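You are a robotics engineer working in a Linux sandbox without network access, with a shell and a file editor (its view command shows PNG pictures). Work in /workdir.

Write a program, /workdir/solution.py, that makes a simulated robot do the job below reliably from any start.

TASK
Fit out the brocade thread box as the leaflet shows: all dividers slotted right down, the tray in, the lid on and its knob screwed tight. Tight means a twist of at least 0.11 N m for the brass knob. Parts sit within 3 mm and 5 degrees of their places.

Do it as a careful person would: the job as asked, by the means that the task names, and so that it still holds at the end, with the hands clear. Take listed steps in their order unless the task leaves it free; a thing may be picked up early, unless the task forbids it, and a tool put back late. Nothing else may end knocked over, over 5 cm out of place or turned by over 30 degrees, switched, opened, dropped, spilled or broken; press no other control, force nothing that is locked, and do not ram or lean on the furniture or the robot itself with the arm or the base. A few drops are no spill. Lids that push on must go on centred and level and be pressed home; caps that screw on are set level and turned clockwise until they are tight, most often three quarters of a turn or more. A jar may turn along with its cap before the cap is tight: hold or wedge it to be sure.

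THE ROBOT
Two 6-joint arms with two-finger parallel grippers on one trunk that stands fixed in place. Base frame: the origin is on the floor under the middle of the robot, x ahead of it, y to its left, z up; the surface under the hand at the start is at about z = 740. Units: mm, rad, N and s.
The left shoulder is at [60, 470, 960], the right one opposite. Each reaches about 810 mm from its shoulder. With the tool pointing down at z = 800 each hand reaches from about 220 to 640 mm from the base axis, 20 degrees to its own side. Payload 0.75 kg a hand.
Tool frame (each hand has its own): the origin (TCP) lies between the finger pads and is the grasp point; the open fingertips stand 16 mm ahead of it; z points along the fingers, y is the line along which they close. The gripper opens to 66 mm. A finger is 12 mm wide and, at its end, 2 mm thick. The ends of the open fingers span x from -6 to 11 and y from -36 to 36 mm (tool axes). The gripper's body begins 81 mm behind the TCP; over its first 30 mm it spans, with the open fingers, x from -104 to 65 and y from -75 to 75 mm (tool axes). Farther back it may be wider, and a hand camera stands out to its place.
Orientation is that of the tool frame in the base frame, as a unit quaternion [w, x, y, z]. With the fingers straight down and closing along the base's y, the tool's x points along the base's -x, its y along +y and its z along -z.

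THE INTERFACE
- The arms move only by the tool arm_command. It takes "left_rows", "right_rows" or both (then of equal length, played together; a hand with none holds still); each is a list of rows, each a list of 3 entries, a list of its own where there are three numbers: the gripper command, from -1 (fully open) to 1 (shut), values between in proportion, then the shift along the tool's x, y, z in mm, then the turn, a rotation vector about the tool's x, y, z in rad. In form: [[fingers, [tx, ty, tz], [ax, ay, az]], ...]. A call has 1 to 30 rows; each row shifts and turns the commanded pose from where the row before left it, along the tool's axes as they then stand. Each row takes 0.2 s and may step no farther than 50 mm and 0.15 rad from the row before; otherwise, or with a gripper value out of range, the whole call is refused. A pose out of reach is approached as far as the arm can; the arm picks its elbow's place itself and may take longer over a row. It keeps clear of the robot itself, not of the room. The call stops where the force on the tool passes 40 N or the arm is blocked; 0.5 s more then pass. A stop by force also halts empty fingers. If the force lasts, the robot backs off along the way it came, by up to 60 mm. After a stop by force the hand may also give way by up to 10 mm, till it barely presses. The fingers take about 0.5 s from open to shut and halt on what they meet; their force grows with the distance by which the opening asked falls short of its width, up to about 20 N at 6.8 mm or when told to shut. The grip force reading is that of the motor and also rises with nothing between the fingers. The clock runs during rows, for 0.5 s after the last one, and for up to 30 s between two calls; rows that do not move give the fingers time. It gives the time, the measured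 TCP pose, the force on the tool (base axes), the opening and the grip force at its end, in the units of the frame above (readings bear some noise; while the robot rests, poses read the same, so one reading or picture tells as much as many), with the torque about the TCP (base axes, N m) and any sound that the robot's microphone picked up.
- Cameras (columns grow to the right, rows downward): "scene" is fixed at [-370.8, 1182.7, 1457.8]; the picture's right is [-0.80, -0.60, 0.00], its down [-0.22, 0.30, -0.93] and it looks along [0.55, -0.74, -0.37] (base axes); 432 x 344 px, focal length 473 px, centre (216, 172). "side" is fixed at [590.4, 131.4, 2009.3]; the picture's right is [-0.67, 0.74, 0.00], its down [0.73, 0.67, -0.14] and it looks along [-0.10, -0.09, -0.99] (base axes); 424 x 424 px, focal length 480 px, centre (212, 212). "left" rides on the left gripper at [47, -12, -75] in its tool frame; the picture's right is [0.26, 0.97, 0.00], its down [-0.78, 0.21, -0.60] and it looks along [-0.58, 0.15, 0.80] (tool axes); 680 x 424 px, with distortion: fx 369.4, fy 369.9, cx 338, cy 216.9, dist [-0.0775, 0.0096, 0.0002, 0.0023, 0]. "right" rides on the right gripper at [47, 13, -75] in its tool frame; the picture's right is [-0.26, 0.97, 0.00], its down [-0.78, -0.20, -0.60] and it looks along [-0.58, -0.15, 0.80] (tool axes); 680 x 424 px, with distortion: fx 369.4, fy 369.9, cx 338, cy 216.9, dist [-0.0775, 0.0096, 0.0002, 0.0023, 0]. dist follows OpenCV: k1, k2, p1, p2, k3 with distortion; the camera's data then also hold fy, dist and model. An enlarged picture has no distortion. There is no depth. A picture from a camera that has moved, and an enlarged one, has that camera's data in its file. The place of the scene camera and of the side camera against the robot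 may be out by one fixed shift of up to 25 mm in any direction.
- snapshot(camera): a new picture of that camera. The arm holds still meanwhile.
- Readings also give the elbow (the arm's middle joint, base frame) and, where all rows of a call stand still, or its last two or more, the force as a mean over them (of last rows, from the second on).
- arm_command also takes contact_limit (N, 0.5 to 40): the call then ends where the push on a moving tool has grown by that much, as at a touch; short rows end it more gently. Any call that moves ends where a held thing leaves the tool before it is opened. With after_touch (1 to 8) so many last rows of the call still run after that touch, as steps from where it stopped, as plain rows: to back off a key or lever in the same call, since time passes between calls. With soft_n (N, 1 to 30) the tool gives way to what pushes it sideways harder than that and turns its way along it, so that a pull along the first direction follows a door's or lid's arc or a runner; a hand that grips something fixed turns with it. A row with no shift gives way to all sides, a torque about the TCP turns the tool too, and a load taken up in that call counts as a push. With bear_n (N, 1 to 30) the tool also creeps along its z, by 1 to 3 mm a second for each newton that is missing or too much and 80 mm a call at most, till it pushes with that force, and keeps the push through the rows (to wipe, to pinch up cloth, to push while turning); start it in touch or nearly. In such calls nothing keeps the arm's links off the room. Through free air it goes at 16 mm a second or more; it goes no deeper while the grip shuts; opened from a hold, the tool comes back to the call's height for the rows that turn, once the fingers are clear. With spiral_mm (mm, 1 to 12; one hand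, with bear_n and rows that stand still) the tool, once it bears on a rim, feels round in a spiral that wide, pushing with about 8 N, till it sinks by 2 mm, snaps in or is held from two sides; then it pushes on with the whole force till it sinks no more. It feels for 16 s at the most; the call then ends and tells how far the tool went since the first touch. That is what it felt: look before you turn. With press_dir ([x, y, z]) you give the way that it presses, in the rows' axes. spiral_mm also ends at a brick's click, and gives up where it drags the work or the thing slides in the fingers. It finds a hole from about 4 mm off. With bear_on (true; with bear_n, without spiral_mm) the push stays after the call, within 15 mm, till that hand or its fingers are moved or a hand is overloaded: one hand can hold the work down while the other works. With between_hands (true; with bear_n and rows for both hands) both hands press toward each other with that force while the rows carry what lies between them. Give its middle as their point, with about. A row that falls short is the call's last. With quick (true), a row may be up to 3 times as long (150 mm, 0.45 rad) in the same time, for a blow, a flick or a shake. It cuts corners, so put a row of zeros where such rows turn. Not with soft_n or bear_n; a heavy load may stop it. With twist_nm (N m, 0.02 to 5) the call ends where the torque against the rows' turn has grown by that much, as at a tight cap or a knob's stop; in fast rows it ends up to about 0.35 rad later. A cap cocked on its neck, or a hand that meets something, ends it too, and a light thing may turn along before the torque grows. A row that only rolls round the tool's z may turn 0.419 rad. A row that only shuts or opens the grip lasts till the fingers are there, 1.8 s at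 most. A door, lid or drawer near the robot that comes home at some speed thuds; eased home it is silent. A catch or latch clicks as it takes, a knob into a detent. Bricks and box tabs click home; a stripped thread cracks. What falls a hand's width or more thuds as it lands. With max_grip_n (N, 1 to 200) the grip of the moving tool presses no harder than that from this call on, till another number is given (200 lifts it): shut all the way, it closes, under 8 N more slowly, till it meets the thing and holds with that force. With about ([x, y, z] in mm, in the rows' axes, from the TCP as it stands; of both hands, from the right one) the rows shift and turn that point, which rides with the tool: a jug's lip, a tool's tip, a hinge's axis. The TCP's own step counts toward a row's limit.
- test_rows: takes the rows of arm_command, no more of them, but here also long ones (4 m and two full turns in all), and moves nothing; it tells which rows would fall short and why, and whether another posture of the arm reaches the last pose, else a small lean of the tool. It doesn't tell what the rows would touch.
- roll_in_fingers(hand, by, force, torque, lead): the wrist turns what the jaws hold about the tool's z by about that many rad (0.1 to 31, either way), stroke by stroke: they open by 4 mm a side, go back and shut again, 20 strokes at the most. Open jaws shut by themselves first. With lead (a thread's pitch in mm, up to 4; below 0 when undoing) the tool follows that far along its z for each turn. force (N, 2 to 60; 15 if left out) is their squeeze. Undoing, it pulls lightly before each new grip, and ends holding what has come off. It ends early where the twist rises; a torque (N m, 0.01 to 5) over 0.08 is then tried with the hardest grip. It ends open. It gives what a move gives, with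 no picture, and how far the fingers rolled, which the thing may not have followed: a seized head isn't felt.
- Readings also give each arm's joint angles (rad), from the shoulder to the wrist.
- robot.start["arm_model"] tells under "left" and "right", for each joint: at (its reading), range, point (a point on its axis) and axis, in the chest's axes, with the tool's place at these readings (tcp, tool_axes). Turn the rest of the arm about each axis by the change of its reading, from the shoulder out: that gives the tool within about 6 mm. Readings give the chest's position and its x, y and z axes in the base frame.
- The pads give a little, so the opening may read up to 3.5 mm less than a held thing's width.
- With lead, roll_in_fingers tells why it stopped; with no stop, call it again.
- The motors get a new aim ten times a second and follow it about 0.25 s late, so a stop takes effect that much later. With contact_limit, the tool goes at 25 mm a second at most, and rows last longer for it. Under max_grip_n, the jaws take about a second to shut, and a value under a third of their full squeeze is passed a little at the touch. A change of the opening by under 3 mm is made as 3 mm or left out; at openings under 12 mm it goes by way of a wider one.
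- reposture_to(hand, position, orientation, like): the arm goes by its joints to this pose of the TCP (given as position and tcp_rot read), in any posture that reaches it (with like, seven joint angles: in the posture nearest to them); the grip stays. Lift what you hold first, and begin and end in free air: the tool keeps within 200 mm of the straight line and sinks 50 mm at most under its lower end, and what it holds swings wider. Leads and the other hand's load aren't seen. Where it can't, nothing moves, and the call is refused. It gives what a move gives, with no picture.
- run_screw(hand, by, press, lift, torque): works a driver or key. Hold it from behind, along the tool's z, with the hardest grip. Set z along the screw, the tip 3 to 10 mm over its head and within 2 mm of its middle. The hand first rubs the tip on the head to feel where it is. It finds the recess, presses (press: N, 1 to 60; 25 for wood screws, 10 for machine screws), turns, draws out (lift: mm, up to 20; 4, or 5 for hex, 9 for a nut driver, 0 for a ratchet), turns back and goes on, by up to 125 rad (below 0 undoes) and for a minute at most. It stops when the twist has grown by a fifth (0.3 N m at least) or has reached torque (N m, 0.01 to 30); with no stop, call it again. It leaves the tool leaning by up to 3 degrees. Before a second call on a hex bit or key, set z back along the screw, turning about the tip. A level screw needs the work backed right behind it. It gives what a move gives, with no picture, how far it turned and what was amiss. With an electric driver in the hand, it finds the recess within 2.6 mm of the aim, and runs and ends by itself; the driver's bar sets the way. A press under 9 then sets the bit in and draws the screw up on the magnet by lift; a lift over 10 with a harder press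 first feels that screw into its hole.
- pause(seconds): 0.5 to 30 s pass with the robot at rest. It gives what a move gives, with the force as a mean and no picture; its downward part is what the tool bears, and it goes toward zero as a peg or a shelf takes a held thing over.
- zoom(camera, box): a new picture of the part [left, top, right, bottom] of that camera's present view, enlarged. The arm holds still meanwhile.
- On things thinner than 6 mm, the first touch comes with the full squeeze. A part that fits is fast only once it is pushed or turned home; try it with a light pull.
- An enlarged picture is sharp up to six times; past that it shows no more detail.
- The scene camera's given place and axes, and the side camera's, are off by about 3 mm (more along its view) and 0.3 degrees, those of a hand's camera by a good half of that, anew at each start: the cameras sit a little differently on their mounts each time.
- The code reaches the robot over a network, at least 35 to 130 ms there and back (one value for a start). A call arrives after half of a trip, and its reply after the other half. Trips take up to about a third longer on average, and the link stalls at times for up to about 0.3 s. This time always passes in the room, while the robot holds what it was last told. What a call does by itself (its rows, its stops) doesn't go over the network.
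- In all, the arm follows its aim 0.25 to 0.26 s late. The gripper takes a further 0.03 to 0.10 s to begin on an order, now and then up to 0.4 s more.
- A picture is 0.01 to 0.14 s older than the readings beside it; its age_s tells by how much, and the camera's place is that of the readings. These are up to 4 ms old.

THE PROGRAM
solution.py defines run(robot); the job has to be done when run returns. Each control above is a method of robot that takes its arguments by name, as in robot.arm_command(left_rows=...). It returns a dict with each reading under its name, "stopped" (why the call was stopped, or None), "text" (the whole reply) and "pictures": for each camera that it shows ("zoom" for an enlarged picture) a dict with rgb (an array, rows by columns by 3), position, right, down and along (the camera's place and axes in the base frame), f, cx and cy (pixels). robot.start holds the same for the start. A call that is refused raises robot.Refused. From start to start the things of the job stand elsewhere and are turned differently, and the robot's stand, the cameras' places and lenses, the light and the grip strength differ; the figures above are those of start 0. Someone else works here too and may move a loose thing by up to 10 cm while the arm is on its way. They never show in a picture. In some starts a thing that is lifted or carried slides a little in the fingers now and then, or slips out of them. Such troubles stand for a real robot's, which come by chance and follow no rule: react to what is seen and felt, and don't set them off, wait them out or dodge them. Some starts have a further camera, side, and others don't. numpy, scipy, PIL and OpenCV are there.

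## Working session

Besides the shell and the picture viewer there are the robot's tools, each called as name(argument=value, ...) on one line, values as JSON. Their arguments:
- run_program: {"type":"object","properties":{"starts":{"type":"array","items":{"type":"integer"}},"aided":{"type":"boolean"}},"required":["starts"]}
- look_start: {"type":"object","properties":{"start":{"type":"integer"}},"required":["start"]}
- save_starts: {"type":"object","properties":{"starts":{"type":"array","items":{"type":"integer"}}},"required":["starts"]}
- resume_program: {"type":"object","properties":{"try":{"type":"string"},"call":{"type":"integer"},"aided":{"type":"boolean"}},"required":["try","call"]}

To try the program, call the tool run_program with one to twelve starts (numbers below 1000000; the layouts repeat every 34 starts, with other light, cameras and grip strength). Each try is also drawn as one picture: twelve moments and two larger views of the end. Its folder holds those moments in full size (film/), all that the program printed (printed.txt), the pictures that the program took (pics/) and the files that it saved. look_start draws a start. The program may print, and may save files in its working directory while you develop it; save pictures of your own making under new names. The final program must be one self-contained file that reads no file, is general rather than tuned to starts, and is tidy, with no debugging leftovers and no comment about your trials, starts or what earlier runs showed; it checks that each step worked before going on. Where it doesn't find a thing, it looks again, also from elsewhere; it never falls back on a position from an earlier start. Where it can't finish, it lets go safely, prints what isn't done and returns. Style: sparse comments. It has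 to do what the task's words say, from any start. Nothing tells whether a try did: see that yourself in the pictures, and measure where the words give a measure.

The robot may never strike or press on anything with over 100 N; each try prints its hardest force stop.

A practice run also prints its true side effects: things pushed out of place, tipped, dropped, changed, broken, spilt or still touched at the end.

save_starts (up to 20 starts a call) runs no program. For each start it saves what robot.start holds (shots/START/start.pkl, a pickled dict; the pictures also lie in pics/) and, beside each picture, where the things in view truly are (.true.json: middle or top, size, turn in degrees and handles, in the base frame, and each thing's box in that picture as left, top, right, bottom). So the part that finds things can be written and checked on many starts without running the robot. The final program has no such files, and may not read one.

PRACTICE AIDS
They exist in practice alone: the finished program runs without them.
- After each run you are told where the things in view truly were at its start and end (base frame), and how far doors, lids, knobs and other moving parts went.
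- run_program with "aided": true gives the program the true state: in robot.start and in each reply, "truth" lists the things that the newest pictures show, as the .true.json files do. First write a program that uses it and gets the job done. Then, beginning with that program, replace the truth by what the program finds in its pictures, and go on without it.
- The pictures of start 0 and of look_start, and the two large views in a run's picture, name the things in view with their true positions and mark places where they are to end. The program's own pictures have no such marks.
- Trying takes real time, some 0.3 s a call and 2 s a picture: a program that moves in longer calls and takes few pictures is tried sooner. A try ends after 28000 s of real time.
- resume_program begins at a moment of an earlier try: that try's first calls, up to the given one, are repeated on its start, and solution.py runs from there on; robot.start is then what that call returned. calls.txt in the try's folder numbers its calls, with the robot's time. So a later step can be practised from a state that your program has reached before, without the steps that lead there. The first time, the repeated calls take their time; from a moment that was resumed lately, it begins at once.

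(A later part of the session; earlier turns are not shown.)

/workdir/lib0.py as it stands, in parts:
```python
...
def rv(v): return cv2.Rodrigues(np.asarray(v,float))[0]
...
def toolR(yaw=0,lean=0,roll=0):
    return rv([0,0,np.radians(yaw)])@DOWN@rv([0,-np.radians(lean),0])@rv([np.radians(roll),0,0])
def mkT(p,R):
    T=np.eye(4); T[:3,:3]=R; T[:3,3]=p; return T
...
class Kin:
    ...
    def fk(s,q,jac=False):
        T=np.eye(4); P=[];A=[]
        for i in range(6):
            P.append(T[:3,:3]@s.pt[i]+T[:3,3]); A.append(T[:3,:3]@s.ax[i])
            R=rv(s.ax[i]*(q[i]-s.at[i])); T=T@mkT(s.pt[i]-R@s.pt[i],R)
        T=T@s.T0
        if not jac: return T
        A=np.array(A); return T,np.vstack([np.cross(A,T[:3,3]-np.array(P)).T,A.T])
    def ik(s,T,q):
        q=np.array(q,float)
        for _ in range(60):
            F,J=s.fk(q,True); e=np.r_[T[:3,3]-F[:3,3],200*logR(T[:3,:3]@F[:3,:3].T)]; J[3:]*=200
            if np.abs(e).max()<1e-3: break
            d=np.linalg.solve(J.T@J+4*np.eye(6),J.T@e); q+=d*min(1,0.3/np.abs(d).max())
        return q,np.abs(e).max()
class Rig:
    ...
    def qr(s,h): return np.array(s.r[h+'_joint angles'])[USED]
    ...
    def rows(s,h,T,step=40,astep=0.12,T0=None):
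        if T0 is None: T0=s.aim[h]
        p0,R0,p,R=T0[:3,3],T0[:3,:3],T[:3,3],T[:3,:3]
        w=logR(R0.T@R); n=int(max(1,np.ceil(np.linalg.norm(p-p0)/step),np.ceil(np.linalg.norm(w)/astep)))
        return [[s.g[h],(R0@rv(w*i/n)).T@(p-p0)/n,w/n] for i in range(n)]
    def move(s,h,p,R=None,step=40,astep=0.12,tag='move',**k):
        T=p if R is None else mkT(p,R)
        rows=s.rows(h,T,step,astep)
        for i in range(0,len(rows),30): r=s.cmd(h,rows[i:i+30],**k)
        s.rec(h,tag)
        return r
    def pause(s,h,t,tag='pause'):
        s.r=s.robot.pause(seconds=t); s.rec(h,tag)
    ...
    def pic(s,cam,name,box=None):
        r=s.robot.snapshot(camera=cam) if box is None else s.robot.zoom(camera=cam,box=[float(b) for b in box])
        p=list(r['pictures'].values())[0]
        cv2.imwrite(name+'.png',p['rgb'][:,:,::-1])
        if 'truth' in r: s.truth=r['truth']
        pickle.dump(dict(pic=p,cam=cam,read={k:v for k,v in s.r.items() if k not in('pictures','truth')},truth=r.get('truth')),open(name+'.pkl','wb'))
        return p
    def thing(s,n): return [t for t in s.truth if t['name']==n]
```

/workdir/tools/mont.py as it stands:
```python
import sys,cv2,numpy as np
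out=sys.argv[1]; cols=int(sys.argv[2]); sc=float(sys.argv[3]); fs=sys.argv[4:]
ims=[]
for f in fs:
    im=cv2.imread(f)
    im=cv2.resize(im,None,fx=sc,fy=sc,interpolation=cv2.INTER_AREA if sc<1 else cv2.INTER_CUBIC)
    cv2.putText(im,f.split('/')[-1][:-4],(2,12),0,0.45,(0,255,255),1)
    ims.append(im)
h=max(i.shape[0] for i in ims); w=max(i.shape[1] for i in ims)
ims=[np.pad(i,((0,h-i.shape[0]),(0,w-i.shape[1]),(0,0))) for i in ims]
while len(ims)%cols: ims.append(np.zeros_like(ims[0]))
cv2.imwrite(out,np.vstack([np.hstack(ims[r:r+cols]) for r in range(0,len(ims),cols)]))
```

```bash
cd /workdir; cat > /tmp/an.py <<'E'
import sys; sys.path.insert(0,'/workdir')
from lib0 import *
st=pickle.load(open('/workdir/shots/28/start.pkl','rb')); K=Kin(st,'left')
L=[d for d in pickle.load(open('/workdir/runs/005_start28/log.pkl','rb')) if d['h']=='left']
q0=L[2]['qa']
for d in L:
    T,J=K.fk(d['qr'],True); tau=-(J[:3].T@np.array(d['F'])/1000+J[3:].T@np.array(d['M']))
    print(f"{d['tag']:8s}",'q',np.round((d['qr']-q0)*1000).astype(int),'e',np.round((d['qa']-d['qr'])*1000).astype(int),'tau',tau,'fkerr',T[:3,3]-d['T'][:3,3])
E
python3 /tmp/an.py | head -70; python3 -c "import matplotlib" ; python3 -c "import mujoco"; python3 -c "import cv2,scipy,numpy;print(cv2.__version__,scipy.__version__,numpy.__version__)"
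```

```text
start    q [-453 -830  676    1  167 1117] e [ 0  0  0 -1  0  1] tau [-0.1   0.41  0.21 -0.02 -0.1   0.04] fkerr [-0.04 -0.08  0.04]
move     q [-3 -6 18 -6 -7  3] e [  3   6 -18   6   7  -3] tau [-0.11 -0.44 -1.32 -0.01 -0.86  0.01] fkerr [ 0.02 -0.12 -0.03]
pause    q [-3 -5 13 -6 -6  3] e [  3   5 -13   6   6  -3] tau [ 0.24  0.03 -1.18  0.11 -0.98 -0.  ] fkerr [ 0.29 -0.4   0.79]
pause    q [-3 -3 13 -6 -6  3] e [  3   3 -13   6   6  -3] tau [-0.43 -0.24 -1.12 -0.16 -0.82 -0.  ] fkerr [ 0.17 -0.18 -0.67]
pause    q [-3 -3 12 -6 -6  3] e [  3   3 -12   6   6  -3] tau [ 0.47 -0.44 -1.15  0.17 -0.72 -0.  ] fkerr [ 0.26 -0.18 -0.48]
pause    q [-3 -3 12 -6 -4  3] e [  3   3 -12   6   4  -3] tau [ 0.12 -0.3  -0.94  0.05 -0.62 -0.02] fkerr [-0.02  0.31 -0.37]
pause    q [-3 -1 10 -4 -4  3] e [  3   1 -10   4   4  -3] tau [ 0.09  0.22 -0.45  0.07 -0.46  0.01] fkerr [-0.13  0.26 -0.55]
pause    q [-3  1  8 -4 -4  3] e [ 3 -1 -8  4  4 -3] tau [-0.02 -0.09 -0.6   0.   -0.48 -0.03] fkerr [ 0.24  0.19 -0.63]
j0 5     q [ 0  1  8 -4 -4  2] e [ 5 -1 -8  4  4 -2] tau [ 0.05 -0.52 -0.97  0.06 -0.57  0.01] fkerr [ 0.01 -0.22 -0.23]
j0 10    q [ 4  1  8 -4 -4  2] e [ 6 -1 -8  4  4 -2] tau [-0.09 -0.54 -1.04  0.01 -0.61 -0.01] fkerr [-0.01 -0.1  -0.33]
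j0 15    q [ 9  1  8 -2 -4  0] e [ 6 -1 -8  2  4  0] tau [ 0.34 -0.44 -1.19  0.16 -0.79  0.02] fkerr [-0.09 -0.1  -0.53]
j0 20    q [18  1  8 -9  0  2] e [ 2 -1 -8  9  0 -2] tau [ 0.05 -0.35 -1.31 -0.01 -0.9  -0.01] fkerr [-0.4  -0.16 -0.42]
j0 30    q [25  1  3 -6  3 -2] e [ 5 -1 -3  6 -3  2] tau [ 0.28 -0.77 -1.64  0.16 -1.   -0.01] fkerr [-0.6  -0.05 -0.37]
j0 25    q [25  2 -1 -6  5 -4] e [ 0 -2  1  6 -5  4] tau [ 0.15 -0.83 -1.45  0.06 -0.84 -0.01] fkerr [-0.19 -0.19  0.16]
j0 20    q [20  2 -1 -6  5 -4] e [ 0 -2  1  6 -5  4] tau [ 0.31  0.27 -0.34  0.12 -0.42 -0.01] fkerr [0.04 0.11 0.06]
j0 15    q [14  2 -2 -4  5 -4] e [ 1 -2  2  4 -5  4] tau [-0.23  0.17 -0.53 -0.02 -0.54  0.04] fkerr [0.25 0.13 0.45]
j0 10    q [ 9  2 -2 -4  5 -5] e [ 1 -2  2  4 -5  5] tau [-0.26 -0.47 -0.86 -0.05 -0.56  0.01] fkerr [0.27 0.36 0.55]
j0 0     q [-1  4 -2 -4  3 -5] e [ 1 -4  2  4 -3  5] tau [-0.16  0.18 -0.   -0.1  -0.16 -0.03] fkerr [-0.06  0.18 -0.51]
j0 -10   q [-10   6  -6  -6   8  -4] e [ 0 -6  6  6 -8  4] tau [ 0.06 -0.07 -1.08  0.01 -0.86  0.01] fkerr [ 0.26  0.26 -0.3 ]
j0 -20   q [-21   6  -6  -4   8  -5] e [ 1 -6  6  4 -8  5] tau [ 0.19  0.55 -0.3   0.05 -0.55 -0.03] fkerr [ 0.09  0.02 -0.51]
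j0 0     q [-5  6 -6 -4  5 -2] e [ 5 -6  6  4 -5  2] tau [ 0.3  -0.24 -0.93  0.18 -0.71  0.03] fkerr [-0.08  0.19 -0.41]
pause    q [-3  6 -6 -4  5 -2] e [ 3 -6  6  4 -5  2] tau [-0.44 -0.47 -0.78 -0.15 -0.44 -0.02] fkerr [-0.64 -0.15 -0.31]
pause    q [-3  8 -8 -4  5 -2] e [ 3 -8  8  4 -5  2] tau [-0.06 -0.11 -0.68  0.   -0.54  0.01] fkerr [-0.47 -0.02 -0.69]
j1 5     q [-3  8 -8 -4  8 -2] e [ 3 -3  8  4 -8  2] tau [-0.29  0.28 -0.35 -0.1  -0.46  0.02] fkerr [-0.49  0.01 -0.59]
j1 10    q [-3 13 -8 -4  8 -2] e [ 3 -3  8  4 -8  2] tau [-0.04 -0.18 -0.58 -0.04 -0.47  0.03] fkerr [-0.08 -0.2  -0.24]
j1 15    q [-3 15 -8 -4  7 -2] e [ 3  0  8  4 -7  2] tau [-0.47  0.84  0.32 -0.2  -0.21 -0.02] fkerr [-0.16 -0.42 -0.4 ]
j1 20    q [-3 23 -4 -8  7  0] e [ 3 -3  4  8 -7  0] tau [ 0.1  -0.56 -1.38  0.   -0.88  0.03] fkerr [-0.67  0.02 -0.57]
j1 30    q [-3 30 -4 -6  7  0] e [ 3  0  4  6 -7  0] tau [ 0.34  0.29 -0.66  0.15 -0.69  0.02] fkerr [-0.4  -0.09  0.13]
j1 25    q [ -3  34 -11  -6  15   0] e [  3  -9  11   6 -15   0] tau [-0.24 -0.36 -1.43 -0.07 -1.02 -0.05] fkerr [-0.42  0.03 -1.05]
j1 20    q [ -3  32 -11  -8   8   0] e [  3 -12  11   8  -8   0] tau [-0.36  0.1   0.63 -0.1   0.45  0.03] fkerr [ 0.36 -0.33  0.47]
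j1 15    q [-3 32 -6 -8  5  0] e [  3 -17   6   8  -5   0] tau [-0.26 -0.35  0.12 -0.05  0.31 -0.  ] fkerr [ 0.01 -0.07  0.13]
j1 10    q [-3 32 -8 -8 10  0] e [  3 -22   8   8 -10   0] tau [-0.25 -0.71 -0.88 -0.06 -0.37  0.02] fkerr [ 0.3  -0.35  0.73]
j1 0     q [-3 32 -8 -8 12  0] e [  3 -32   8   8 -12   0] tau [ 0.04 -0.88 -0.4  -0.    0.14 -0.  ] fkerr [ 0.12 -0.16  0.54]
j1 -10   q [-3 25 -8 -8 10  2] e [  3 -35   8   8 -10  -2] tau [ 0.01 -0.72  0.24  0.02  0.59 -0.  ] fkerr [0.46 0.19 0.12]
j1 -20   q [-3 13 -8 -8 10  3] e [  3 -33   8   8 -10  -3] tau [ 0.24 -0.08  0.93  0.07  0.88  0.  ] fkerr [ 0.39  0.23 -0.03]
j1 0     q [-3 13 -4 -8  3  3] e [  3 -13   4   8  -3  -3] tau [ 0.1   0.48  1.21  0.06  0.77 -0.01] fkerr [ 0.21  0.51 -0.3 ]
pause    q [-3 13 -1 -8  0  3] e [  3 -13   1   8   0  -3] tau [ 0.3   0.38  0.94  0.11  0.56 -0.02] fkerr [ 0.25  0.47 -0.77]
pause    q [-3 11  1 -8  0  3] e [  3 -11  -1   8   0  -3] tau [-0.37  0.43  0.69 -0.16  0.35  0.  ] fkerr [0.19 0.34 0.21]
j2 5     q [-1 11  1 -6  3  3] e [  1 -11   4   6  -3  -3] tau [ 0.16 -0.36 -0.28  0.11 -0.04  0.02] fkerr [-0.46 -0.44  0.12]
j2 10    q [-3 11  6 -6  1  3] e [  3 -11   4   6  -1  -3] tau [0.03 0.56 1.17 0.07 0.69 0.02] fkerr [ 0.21  0.49 -0.03]
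j2 15    q [-3 11  6 -6  0  3] e [  3 -11   9   6   0  -3] tau [-0.2   0.5   0.64 -0.01  0.32  0.02] fkerr [0.55 0.45 0.07]
j2 20    q [-3 11 12 -6  1  3] e [  3 -11   8   6  -1  -3] tau [-0.43 -0.12  0.13 -0.19  0.22 -0.01] fkerr [ 0.45  0.38 -0.34]
j2 30    q [-3 11 27 -6  1  3] e [  3 -11   3   6  -1  -3] tau [-0.14  0.13  0.88 -0.12  0.63  0.01] fkerr [ 0.31  0.68 -0.18]
j2 25    q [-1 11 27 -6  0  3] e [  1 -11  -2   6   0  -3] tau [-0.15 -0.67 -0.54 -0.1  -0.09  0.  ] fkerr [-0.19 -0.3   0.21]
j2 20    q [-1 11 17 -6 10  3] e [  1 -11   3   6 -10  -3] tau [ 0.   -0.7  -1.    0.02 -0.52  0.02] fkerr [-0.63 -0.07 -0.2 ]
j2 15    q [-1 11 12 -6 10  3] e [  1 -11   3   6 -10  -3] tau [ 0.01 -0.41 -0.88  0.06 -0.57  0.01] fkerr [-0.06 -0.37 -0.09]
j2 10    q [-1 11  1 -6 15  3] e [  1 -11   9   6 -15  -3] tau [-0.03  0.1  -0.26 -0.01 -0.31  0.02] fkerr [-0.33 -0.13 -0.03]
j2 0     q [-1 11 -2 -6  5  3] e [  1 -11   2   6  -5  -3] tau [0.1  0.82 0.76 0.04 0.21 0.02] fkerr [-0.27 -0.25 -0.21]
j2 -10   q [ -1  11 -13  -6  10   3] e [  1 -11   3   6 -10  -3] tau [ 0.08 -0.75 -0.77  0.05 -0.27  0.02] fkerr [ 0.12 -0.37  0.28]
j2 -20   q [ -1  11 -15  -4   5   3] e [  1 -11  -5   4  -5  -3] tau [ 0.22 -0.29 -0.54  0.06 -0.41  0.04] fkerr [ 0.02 -0.65  0.35]
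j2 0     q [-1 11 -4 -4  3  3] e [  1 -11   4   4  -3  -3] tau [0.27 0.82 1.05 0.12 0.46 0.01] fkerr [-0.29 -0.19 -0.04]
pause    q [-1 11 -2 -4  1  3] e [  1 -11   2   4  -1  -3] tau [0.07 0.38 0.73 0.11 0.4  0.06] fkerr [-0.19 -0.29 -0.33]
pause    q [-1 11 -2 -6  1  3] e [  1 -11   2   6  -1  -3] tau [ 0.13 -0.3  -0.12  0.04  0.08 -0.02] fkerr [-0.11 -0.22 -0.42]
j3 5     q [-1 11 -6 -4 10  3] e [  1 -11   6   9 -10  -3] tau [ 0.35 -0.52 -0.99  0.15 -0.54 -0.  ] fkerr [-0.18 -0.38 -0.15]
j3 10    q [-1 11 -6  1 10  3] e [  1 -11   6   9 -10  -3] tau [ 0.09 -0.27 -0.51  0.02 -0.34 -0.03] fkerr [-0.08 -0.16 -0.25]
j3 15    q [-1 11 -6  6 10  3] e [  1 -11   6   9 -10  -3] tau [-0.43 -0.44 -0.64 -0.16 -0.37 -0.03] fkerr [-0.17 -0.34 -0.15]
j3 20    q [-1 11 -6 10 10  3] e [  1 -11   6  10 -10  -3] tau [-0.38 -0.44 -0.73 -0.06 -0.43  0.02] fkerr [-0.23 -0.29 -0.24]
j3 30    q [-1 11 -6 17 10  3] e [  1 -11   6  13 -10  -3] tau [-0.03 -0.38 -0.25 -0.   -0.07 -0.01] fkerr [-0.2  -0.24 -0.03]
j3 25    q [-1 11 -6 17 10  3] e [  1 -11   6   8 -10  -3] tau [ 0.1  -0.06 -0.05  0.08 -0.05  0.01] fkerr [-0.1  -0.24 -0.03]
j3 20    q [-1 11 -6 17 10  3] e [  1 -11   6   3 -10  -3] tau [-0.15  0.06 -0.6  -0.02 -0.54  0.01] fkerr [-0.1  -0.04 -0.03]
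j3 15    q [-1 11 -8 15 10  3] e [  1 -11   8   0 -10  -3] tau [-0.09 -0.41 -0.91 -0.02 -0.6   0.02] fkerr [-0.05 -0.46  0.34]
j3 10    q [-1 11 -8  4  7  2] e [  1 -11   8   6  -7  -2] tau [-0.05  0.52  0.43 -0.05  0.04  0.02] fkerr [-0.1  -0.19  0.22]
j3 0     q [-1 11 -6 -4  5 -2] e [  1 -11   6   4  -5   2] tau [ 0.22 -0.    0.64  0.04  0.54 -0.02] fkerr [-0.18 -0.1  -0.16]
j3 -10   q [ -1  11  -4 -11  12  -2] e [  1 -11   4   1 -12   2] tau [-0.09 -0.92 -1.38 -0.07 -0.7  -0.  ] fkerr [-0.46  0.14 -0.21]
j3 -20   q [ -1  11  -4 -22  12  -2] e [  1 -11   4   2 -12   2] tau [ 0.3  -0.35  0.05  0.05  0.16 -0.04] fkerr [-0.32  0.13 -0.07]
j3 0     q [-1 11 -4 -9  7 -2] e [  1 -11   4   9  -7   2] tau [-0.06 -0.18  0.25  0.02  0.28  0.03] fkerr [-0.25 -0.04 -0.23]
pause    q [-1 11 -4 -6  7 -2] e [  1 -11   4   6  -7   2] tau [-0.02  0.23  0.12  0.03  0.01 -0.02] fkerr [-0.16 -0.05 -0.23]
pause    q [-1 11 -4 -6  7 -2] e [  1 -11   4   6  -7   2] tau [ 0.   -0.15  0.03  0.04  0.11 -0.  ] fkerr [-0.16 -0.15 -0.23]
j4 5     q [-1 11 -4 -6  7 -2] e [  1 -11   4   6  -2   2] tau [ 0.1  -0.31 -0.07  0.04  0.11 -0.02] fkerr [-0.16 -0.05 -0.23]
j4 10    q [-1 11 -4 -4 10 -2] e [  1 -11   4   4   0   2] tau [ 0.19 -0.05  0.19  0.08  0.25 -0.  ] fkerr [-0.36 -0.09 -0.23]
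4.12.0 1.16.1 2.3.5Traceback (most recent call last):
  File "<string>", line 1, in <module>
    import matplotlib
ModuleNotFoundError: No module named 'matplotlib'
```

```bash
cd /workdir; cat > exp.py <<'E'
def aimzoom(g,h,name,P,half):
    p=g.pic(h,name)
    d=np.array(P)-p['position']; z=d@p['along']; u=p['cx']+p['f']*(d@p['right'])/z; v=p['cy']+p['f']*(d@p['down'])/z
    w=max(57,half*p['f']/z); hh=w*424/680
    u=np.clip(u,w,680-w); v=np.clip(v,hh,424-hh)
    g.pic(h,name+'z',[u-w,v-hh,u+w,v+hh])
def run(robot):
    g=Rig(robot); h='left'
    B=np.array(g.thing('brocade thread box')[0]['centre'])
    g.move('right',[300,-300,1000],toolR(0))
    g.move(h,[B[0]-150,B[1]+260,900],toolR(0,0))
    g.move(h,[B[0]-240,B[1]+260,830],toolR(0,15)); aimzoom(g,h,'low',[B[0]-150,B[1]+260,765],75)
    g.move(h,[B[0]-170,B[1]+260,860],toolR(0,0)); aimzoom(g,h,'cross',[B[0]-120,B[1]+260,765],75)
    g.move(h,[B[0]-60,B[1]+260,860],toolR(0,0)); aimzoom(g,h,'long',[B[0],B[1]+260,775],100)
    g.pic(h,'longzz',[270,150,430,250])
    g.move(h,[B[0]+40,B[1]+260,830],toolR(0,10)); aimzoom(g,h,'long2',[B[0]+120,B[1]+260,775],60)
    g.move(h,[B[0],B[1]+260,920],toolR(-45,0))
    g.move(h,[B[0],B[1]+20,870],toolR(-90,0)); aimzoom(g,h,'groove',[B[0],B[1]-93,785],45)
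    g.pic(h,'groovefull',[0,0,680,424])
    g.move(h,[B[0],B[1]-50,870],toolR(-90,-10)); aimzoom(g,h,'groove2',[B[0],B[1]-93,785],45)
    g.move(h,[B[0]-150,B[1]+200,1000],toolR(-45,0))
    h='right'
    g.move(h,[B[0]-170,B[1]-260,850],toolR(0)); aimzoom(g,h,'tray',[B[0]-110,B[1]-260,760],60)
    g.move(h,[B[0]-0,B[1]-260,830],toolR(0,15)); aimzoom(g,h,'stud',[B[0]+70,B[1]-260,770],20)
    g.move(h,[B[0]-80,B[1]-260,850],toolR(0,30)); aimzoom(g,h,'lid',[B[0]+0,B[1]-260,760],60)
    k=np.array(g.thing('brass knob')[0]['centre'])
    g.move(h,k+[-20,-30,100],toolR(40,0))
    g.move(h,k+[-30,-30,50],toolR(45,10)); aimzoom(g,h,'knob',k,20)
    for n,P in (('slid',[B[0]+70,B[1]-260,765]),('sknob',k),('sstud',[B[0]+70,B[1]-260,770])):
        p=robot.start['pictures']['scene']; d=np.array(P)-p['position']; z=d@p['along']; u=p['cx']+p['f']*(d@p['right'])/z; v=p['cy']+p['f']*(d@p['down'])/z
        w=60 if n=='slid' else 36
        g.pic('scene',n,[u-w,v-w*.8,u+w,v+w*.8])
E
cat lib0.py exp.py > solution.py
```

```text
(no output)
```

run_program(starts=[28], aided=true)

```text
start 28: the program ran to its end; ended at 26 s after 40 calls; force stops 0; side effects: none; picture: runs/006_start28/film.png
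truly, at the start (base frame, mm): low divider middle [315.0, 350.0, 757.0], turned -90.0 degrees; cross divider middle [355.0, 350.0, 766.0], turned -90.0 degrees; low divider middle [395.0, 350.0, 757.0], turned -90.0 degrees; cross divider middle [435.0, 350.0, 766.0], turned -90.0 degrees; long divider middle [475.0, 350.0, 766.0], turned -90.0 degrees; low divider middle [515.0, 350.0, 757.0], turned -90.0 degrees; cross divider middle [555.0, 350.0, 766.0], turned -90.0 degrees; long divider middle [595.0, 350.0, 766.0], turned -90.0 degrees; lift-out tray middle [365.0, -170.0, 759.0], turned -87.0 degrees; brocade lid middle [545.0, -170.0, 768.0], turned -92.0 degrees; brass knob middle [286.0, 6.0, 755.0], turned -95.0 degrees; brocade thread box middle [475.0, 90.0, 785.0], turned -90.0 degrees; cartonnage board middle [455.0, 90.0, 749.0], turned -90.0 degrees
truly, at the end (base frame, mm): low divider middle [315.0, 350.0, 757.0], turned -90.0 degrees; cross divider middle [355.0, 350.0, 766.0], turned -90.0 degrees; low divider middle [395.0, 350.0, 757.0], turned -90.0 degrees; cross divider middle [435.0, 350.0, 766.0], turned -90.0 degrees; long divider middle [475.0, 350.0, 766.0], turned -90.0 degrees; low divider middle [515.0, 350.0, 757.0], turned -90.0 degrees; cross divider middle [555.0, 350.0, 766.0], turned -90.0 degrees; long divider middle [595.0, 350.0, 766.0], turned -90.0 degrees; lift-out tray middle [365.0, -170.0, 759.0], turned -87.0 degrees; brocade lid middle [545.0, -170.0, 768.0], turned -92.0 degrees; brass knob middle [286.0, 6.0, 755.0], turned -95.0 degrees; cartonnage board middle [455.0, 90.0, 749.0], turned -90.0 degrees; brocade thread box middle [475.0, 90.0, 785.0], turned -90.0 degrees
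move       t    2.4 perr [ 0.9  0.7 -0.1] qerr [-6.92  2.18 -1.82 10.75 -2.79 -9.31] F [2.9, 1.5, 1.2] [-0.04, 0.1, 0.04]
move       t    3.8 perr [3.1 0.3 3.9] qerr [ -4.85  -3.18 -11.74  -0.76   8.63  -0.45] F [0.4, -0.2, 1.3] [-0.02, 0.06, 0.01]
move       t    5.0 perr [ 5.6 -0.8  0.3] qerr [-14.83  16.64 -18.46   1.31   3.84  -2.45] F [1.5, -1.9, -1.4] [0.04, 0.02, 0.03]
move       t    6.3 perr [-0.6 -0.1  1.7] qerr [ 4.56 -8.45  2.71 -6.    1.25  4.58] F [-2.0, 0.6, 0.8] [0.0, -0.07, -0.02]
move       t    7.7 perr [-2.7  1.4  1.5] qerr [ -0.9  -12.05  12.34  -0.79  -2.18  -2.43] F [-2.6, 0.9, 0.4] [0.0, -0.1, -0.03]
move       t    9.1 perr [-2.6 -0.9  0.5] qerr [ 0.95 -0.85 -2.46  8.88 16.4  -5.2 ] F [-3.1, 1.4, 2.2] [0.01, 0.11, 0.03]
move       t   11.4 perr [ -1.7   1.9 -10.5] qerr [-4.08 17.39 10.77  2.15 -9.83  5.4 ] F [0.8, 0.8, -2.7] [0.02, -0.13, 0.0]
move       t   13.3 perr [-0.7  0.9  0.9] qerr [ 1.97  1.01 -4.9  -6.62 11.49  8.87] F [-4.3, 3.0, 0.1] [-0.02, -0.1, -0.02]
move       t   14.9 perr [ 0.4 25.2 -2.1] qerr [-42.18 -10.36   6.68  32.96 -45.37 -38.86] F [0.7, -1.7, 0.6] [-0.01, 0.06, -0.05]
move       t   17.5 perr [  2.9  32.5 -20.2] qerr [-125.91  -49.29  123.42   52.5  -103.58 -149.31] F [2.6, -1.6, 0.3] [-0.07, -0.11, -0.02]
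move       t   19.1 perr [-1.  -2.9  3.6] qerr [ -6.2  -17.31  12.75   8.26  -0.32  -9.11] F [-3.3, -2.6, -0.4] [-0.1, 0.08, 0.0]
move       t   20.9 perr [-4.8 -0.6  3. ] qerr [ -0.03 -17.34  18.25  17.71  -1.73  -8.48] F [-2.7, -2.6, 1.3] [-0.03, 0.12, -0.06]
move       t   22.2 perr [ 0.3  2.9 -5.2] qerr [  1.5   19.28 -14.15  11.24   1.06   5.85] F [1.3, 2.6, -2.2] [-0.06, 0.02, -0.06]
move       t   24.6 perr [-0.8 -1.4  3.3] qerr [  2.61 -13.4   11.91  -6.23  -4.12   7.26] F [-1.7, -5.0, 0.3] [0.04, -0.05, 0.01]
move       t   25.6 perr [ 0.  -1.1 -1.7] qerr [-2.78  5.77 -5.52  7.64 10.61 -4.63] F [1.6, 4.1, -1.7] [-0.05, 0.01, -0.02]
```

```bash
cd /workdir; cd $(ls -d runs/* | tail -1); python3 ../../tools/mont.py /tmp/m.png 3 0.9 lowz.png crossz.png longz.png long2z.png groovez.png groove2z.png trayz.png studz.png lidz.png knobz.png slid.png sknob.png
```

```text
(no output)
```

View /tmp/m.png

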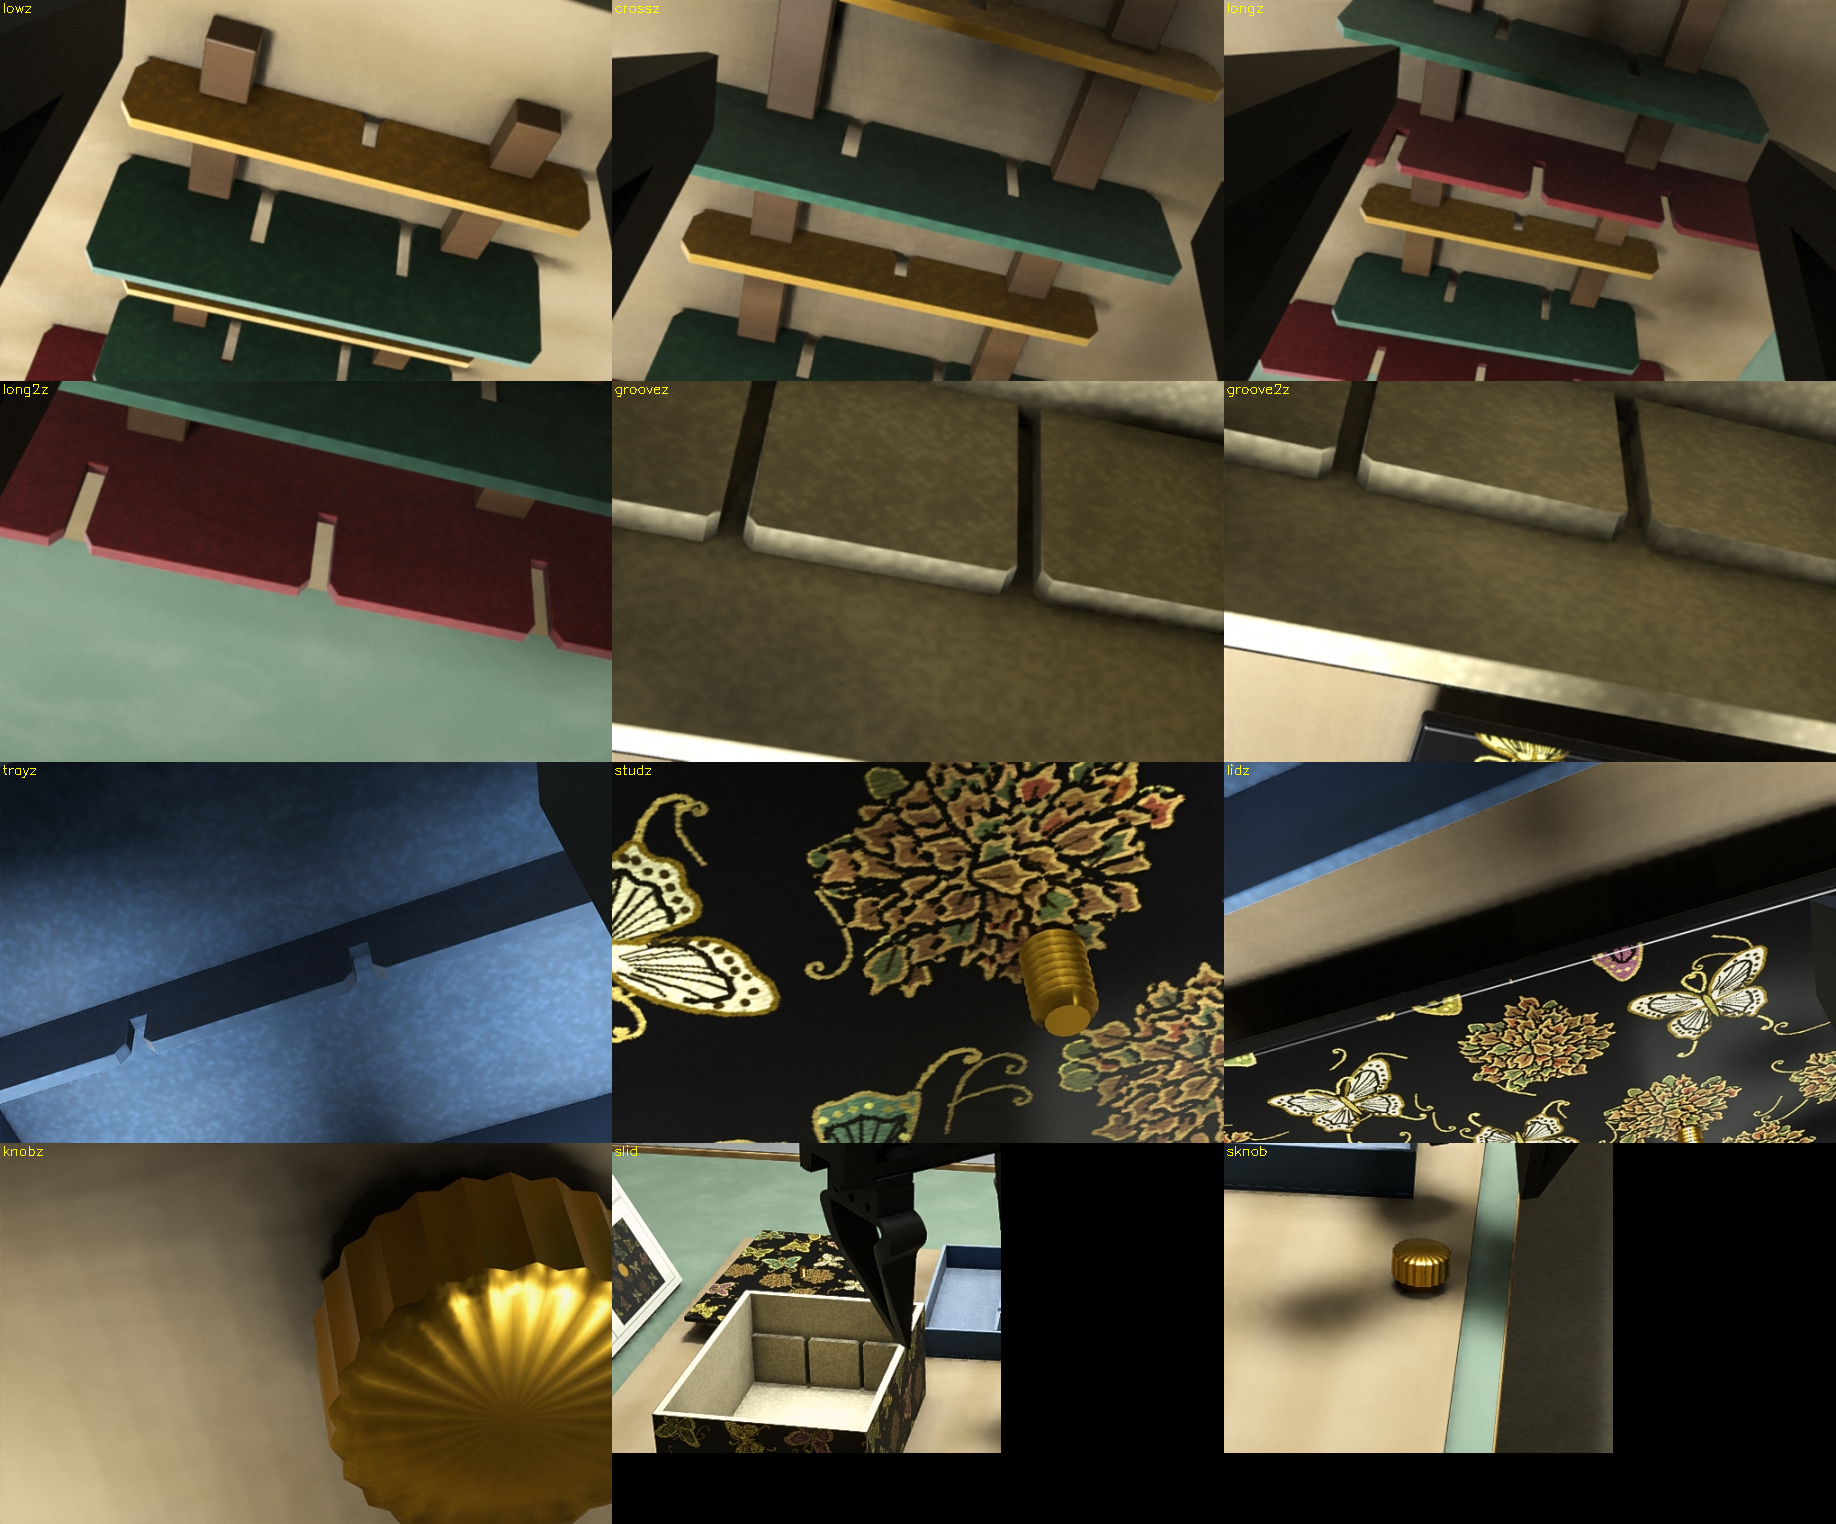

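```bash
cd /workdir; cat > exp.py <<'E'
def lookpose(g,h,P,dist,head,elev,spin=0):
    # tool pose whose camera looks at P
    s=robot_start['pictures'][h]; T0=g.kin[h].T0
    C=np.linalg.inv(T0)@mkT(s['position'],np.array([s['right'],s['down'],s['along']]).T)
    a=np.array([np.cos(np.radians(head))*np.cos(np.radians(elev)),np.sin(np.radians(head))*np.cos(np.radians(elev)),-np.sin(np.radians(elev))])
    R=toolR(head,54-elev)
    v=R@C[:3,2]; w=np.cross(v,a); R=rv(a*np.radians(spin))@rv(w/np.linalg.norm(w)*np.arcsin(np.linalg.norm(w)))@R
    return mkT(np.array(P)-dist*a-R@C[:3,3],R)
def run(robot):
    global robot_start; robot_start=robot.start
    g=Rig(robot)
    B=np.array([t for t in robot.start['truth'] if 'long' in t['name']][0]['centre']); B=np.array([B[0],B[1]-260,800.])
    rng=np.random.default_rng(0)
    park={'left':[250,400,1050],'right':[250,-400,1050]}
    for h in park: g.move(h,park[h],toolR(0))
    for h in ('left','right'):
        K=g.kin[h]; S=K.pt[1]; hd=np.degrees(np.arctan2(B[1]-S[1],B[0]-S[0])); n=0
        while n<22:
            T=lookpose(g,h,B,rng.uniform(170,400),hd+rng.uniform(-55,55),rng.uniform(30,85),rng.uniform(-20,20))
            W=T[:3,3]-200*T[:3,2]
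            if np.linalg.norm(W-S)>590 or T[2,3]<870 or np.linalg.norm((W-S)[:2])<230: continue
            q=g.qr(h); ok=True; A=g.aim[h]
            for a,b,c in g.rows(h,T):
                A=A@mkT(b,rv(c)); q2,e=K.ik(A,q)
                if e>0.1 or np.abs(q2-q).max()>0.3 or q2[4]<0.35 or (q2<K.rng[:,0]+.1).any() or (q2>K.rng[:,1]-.1).any(): ok=False;break
                q=q2
            if not ok: continue
            g.move(h,T); g.pause(h,0.5); g.pic(h,f'{h}{n:02d}'); n+=1
        g.move(h,park[h],toolR(0))
    pickle.dump(g.log,open('log.pkl','wb'))
E
cat lib0.py exp.py > solution.py
```

```text
(no output)
```

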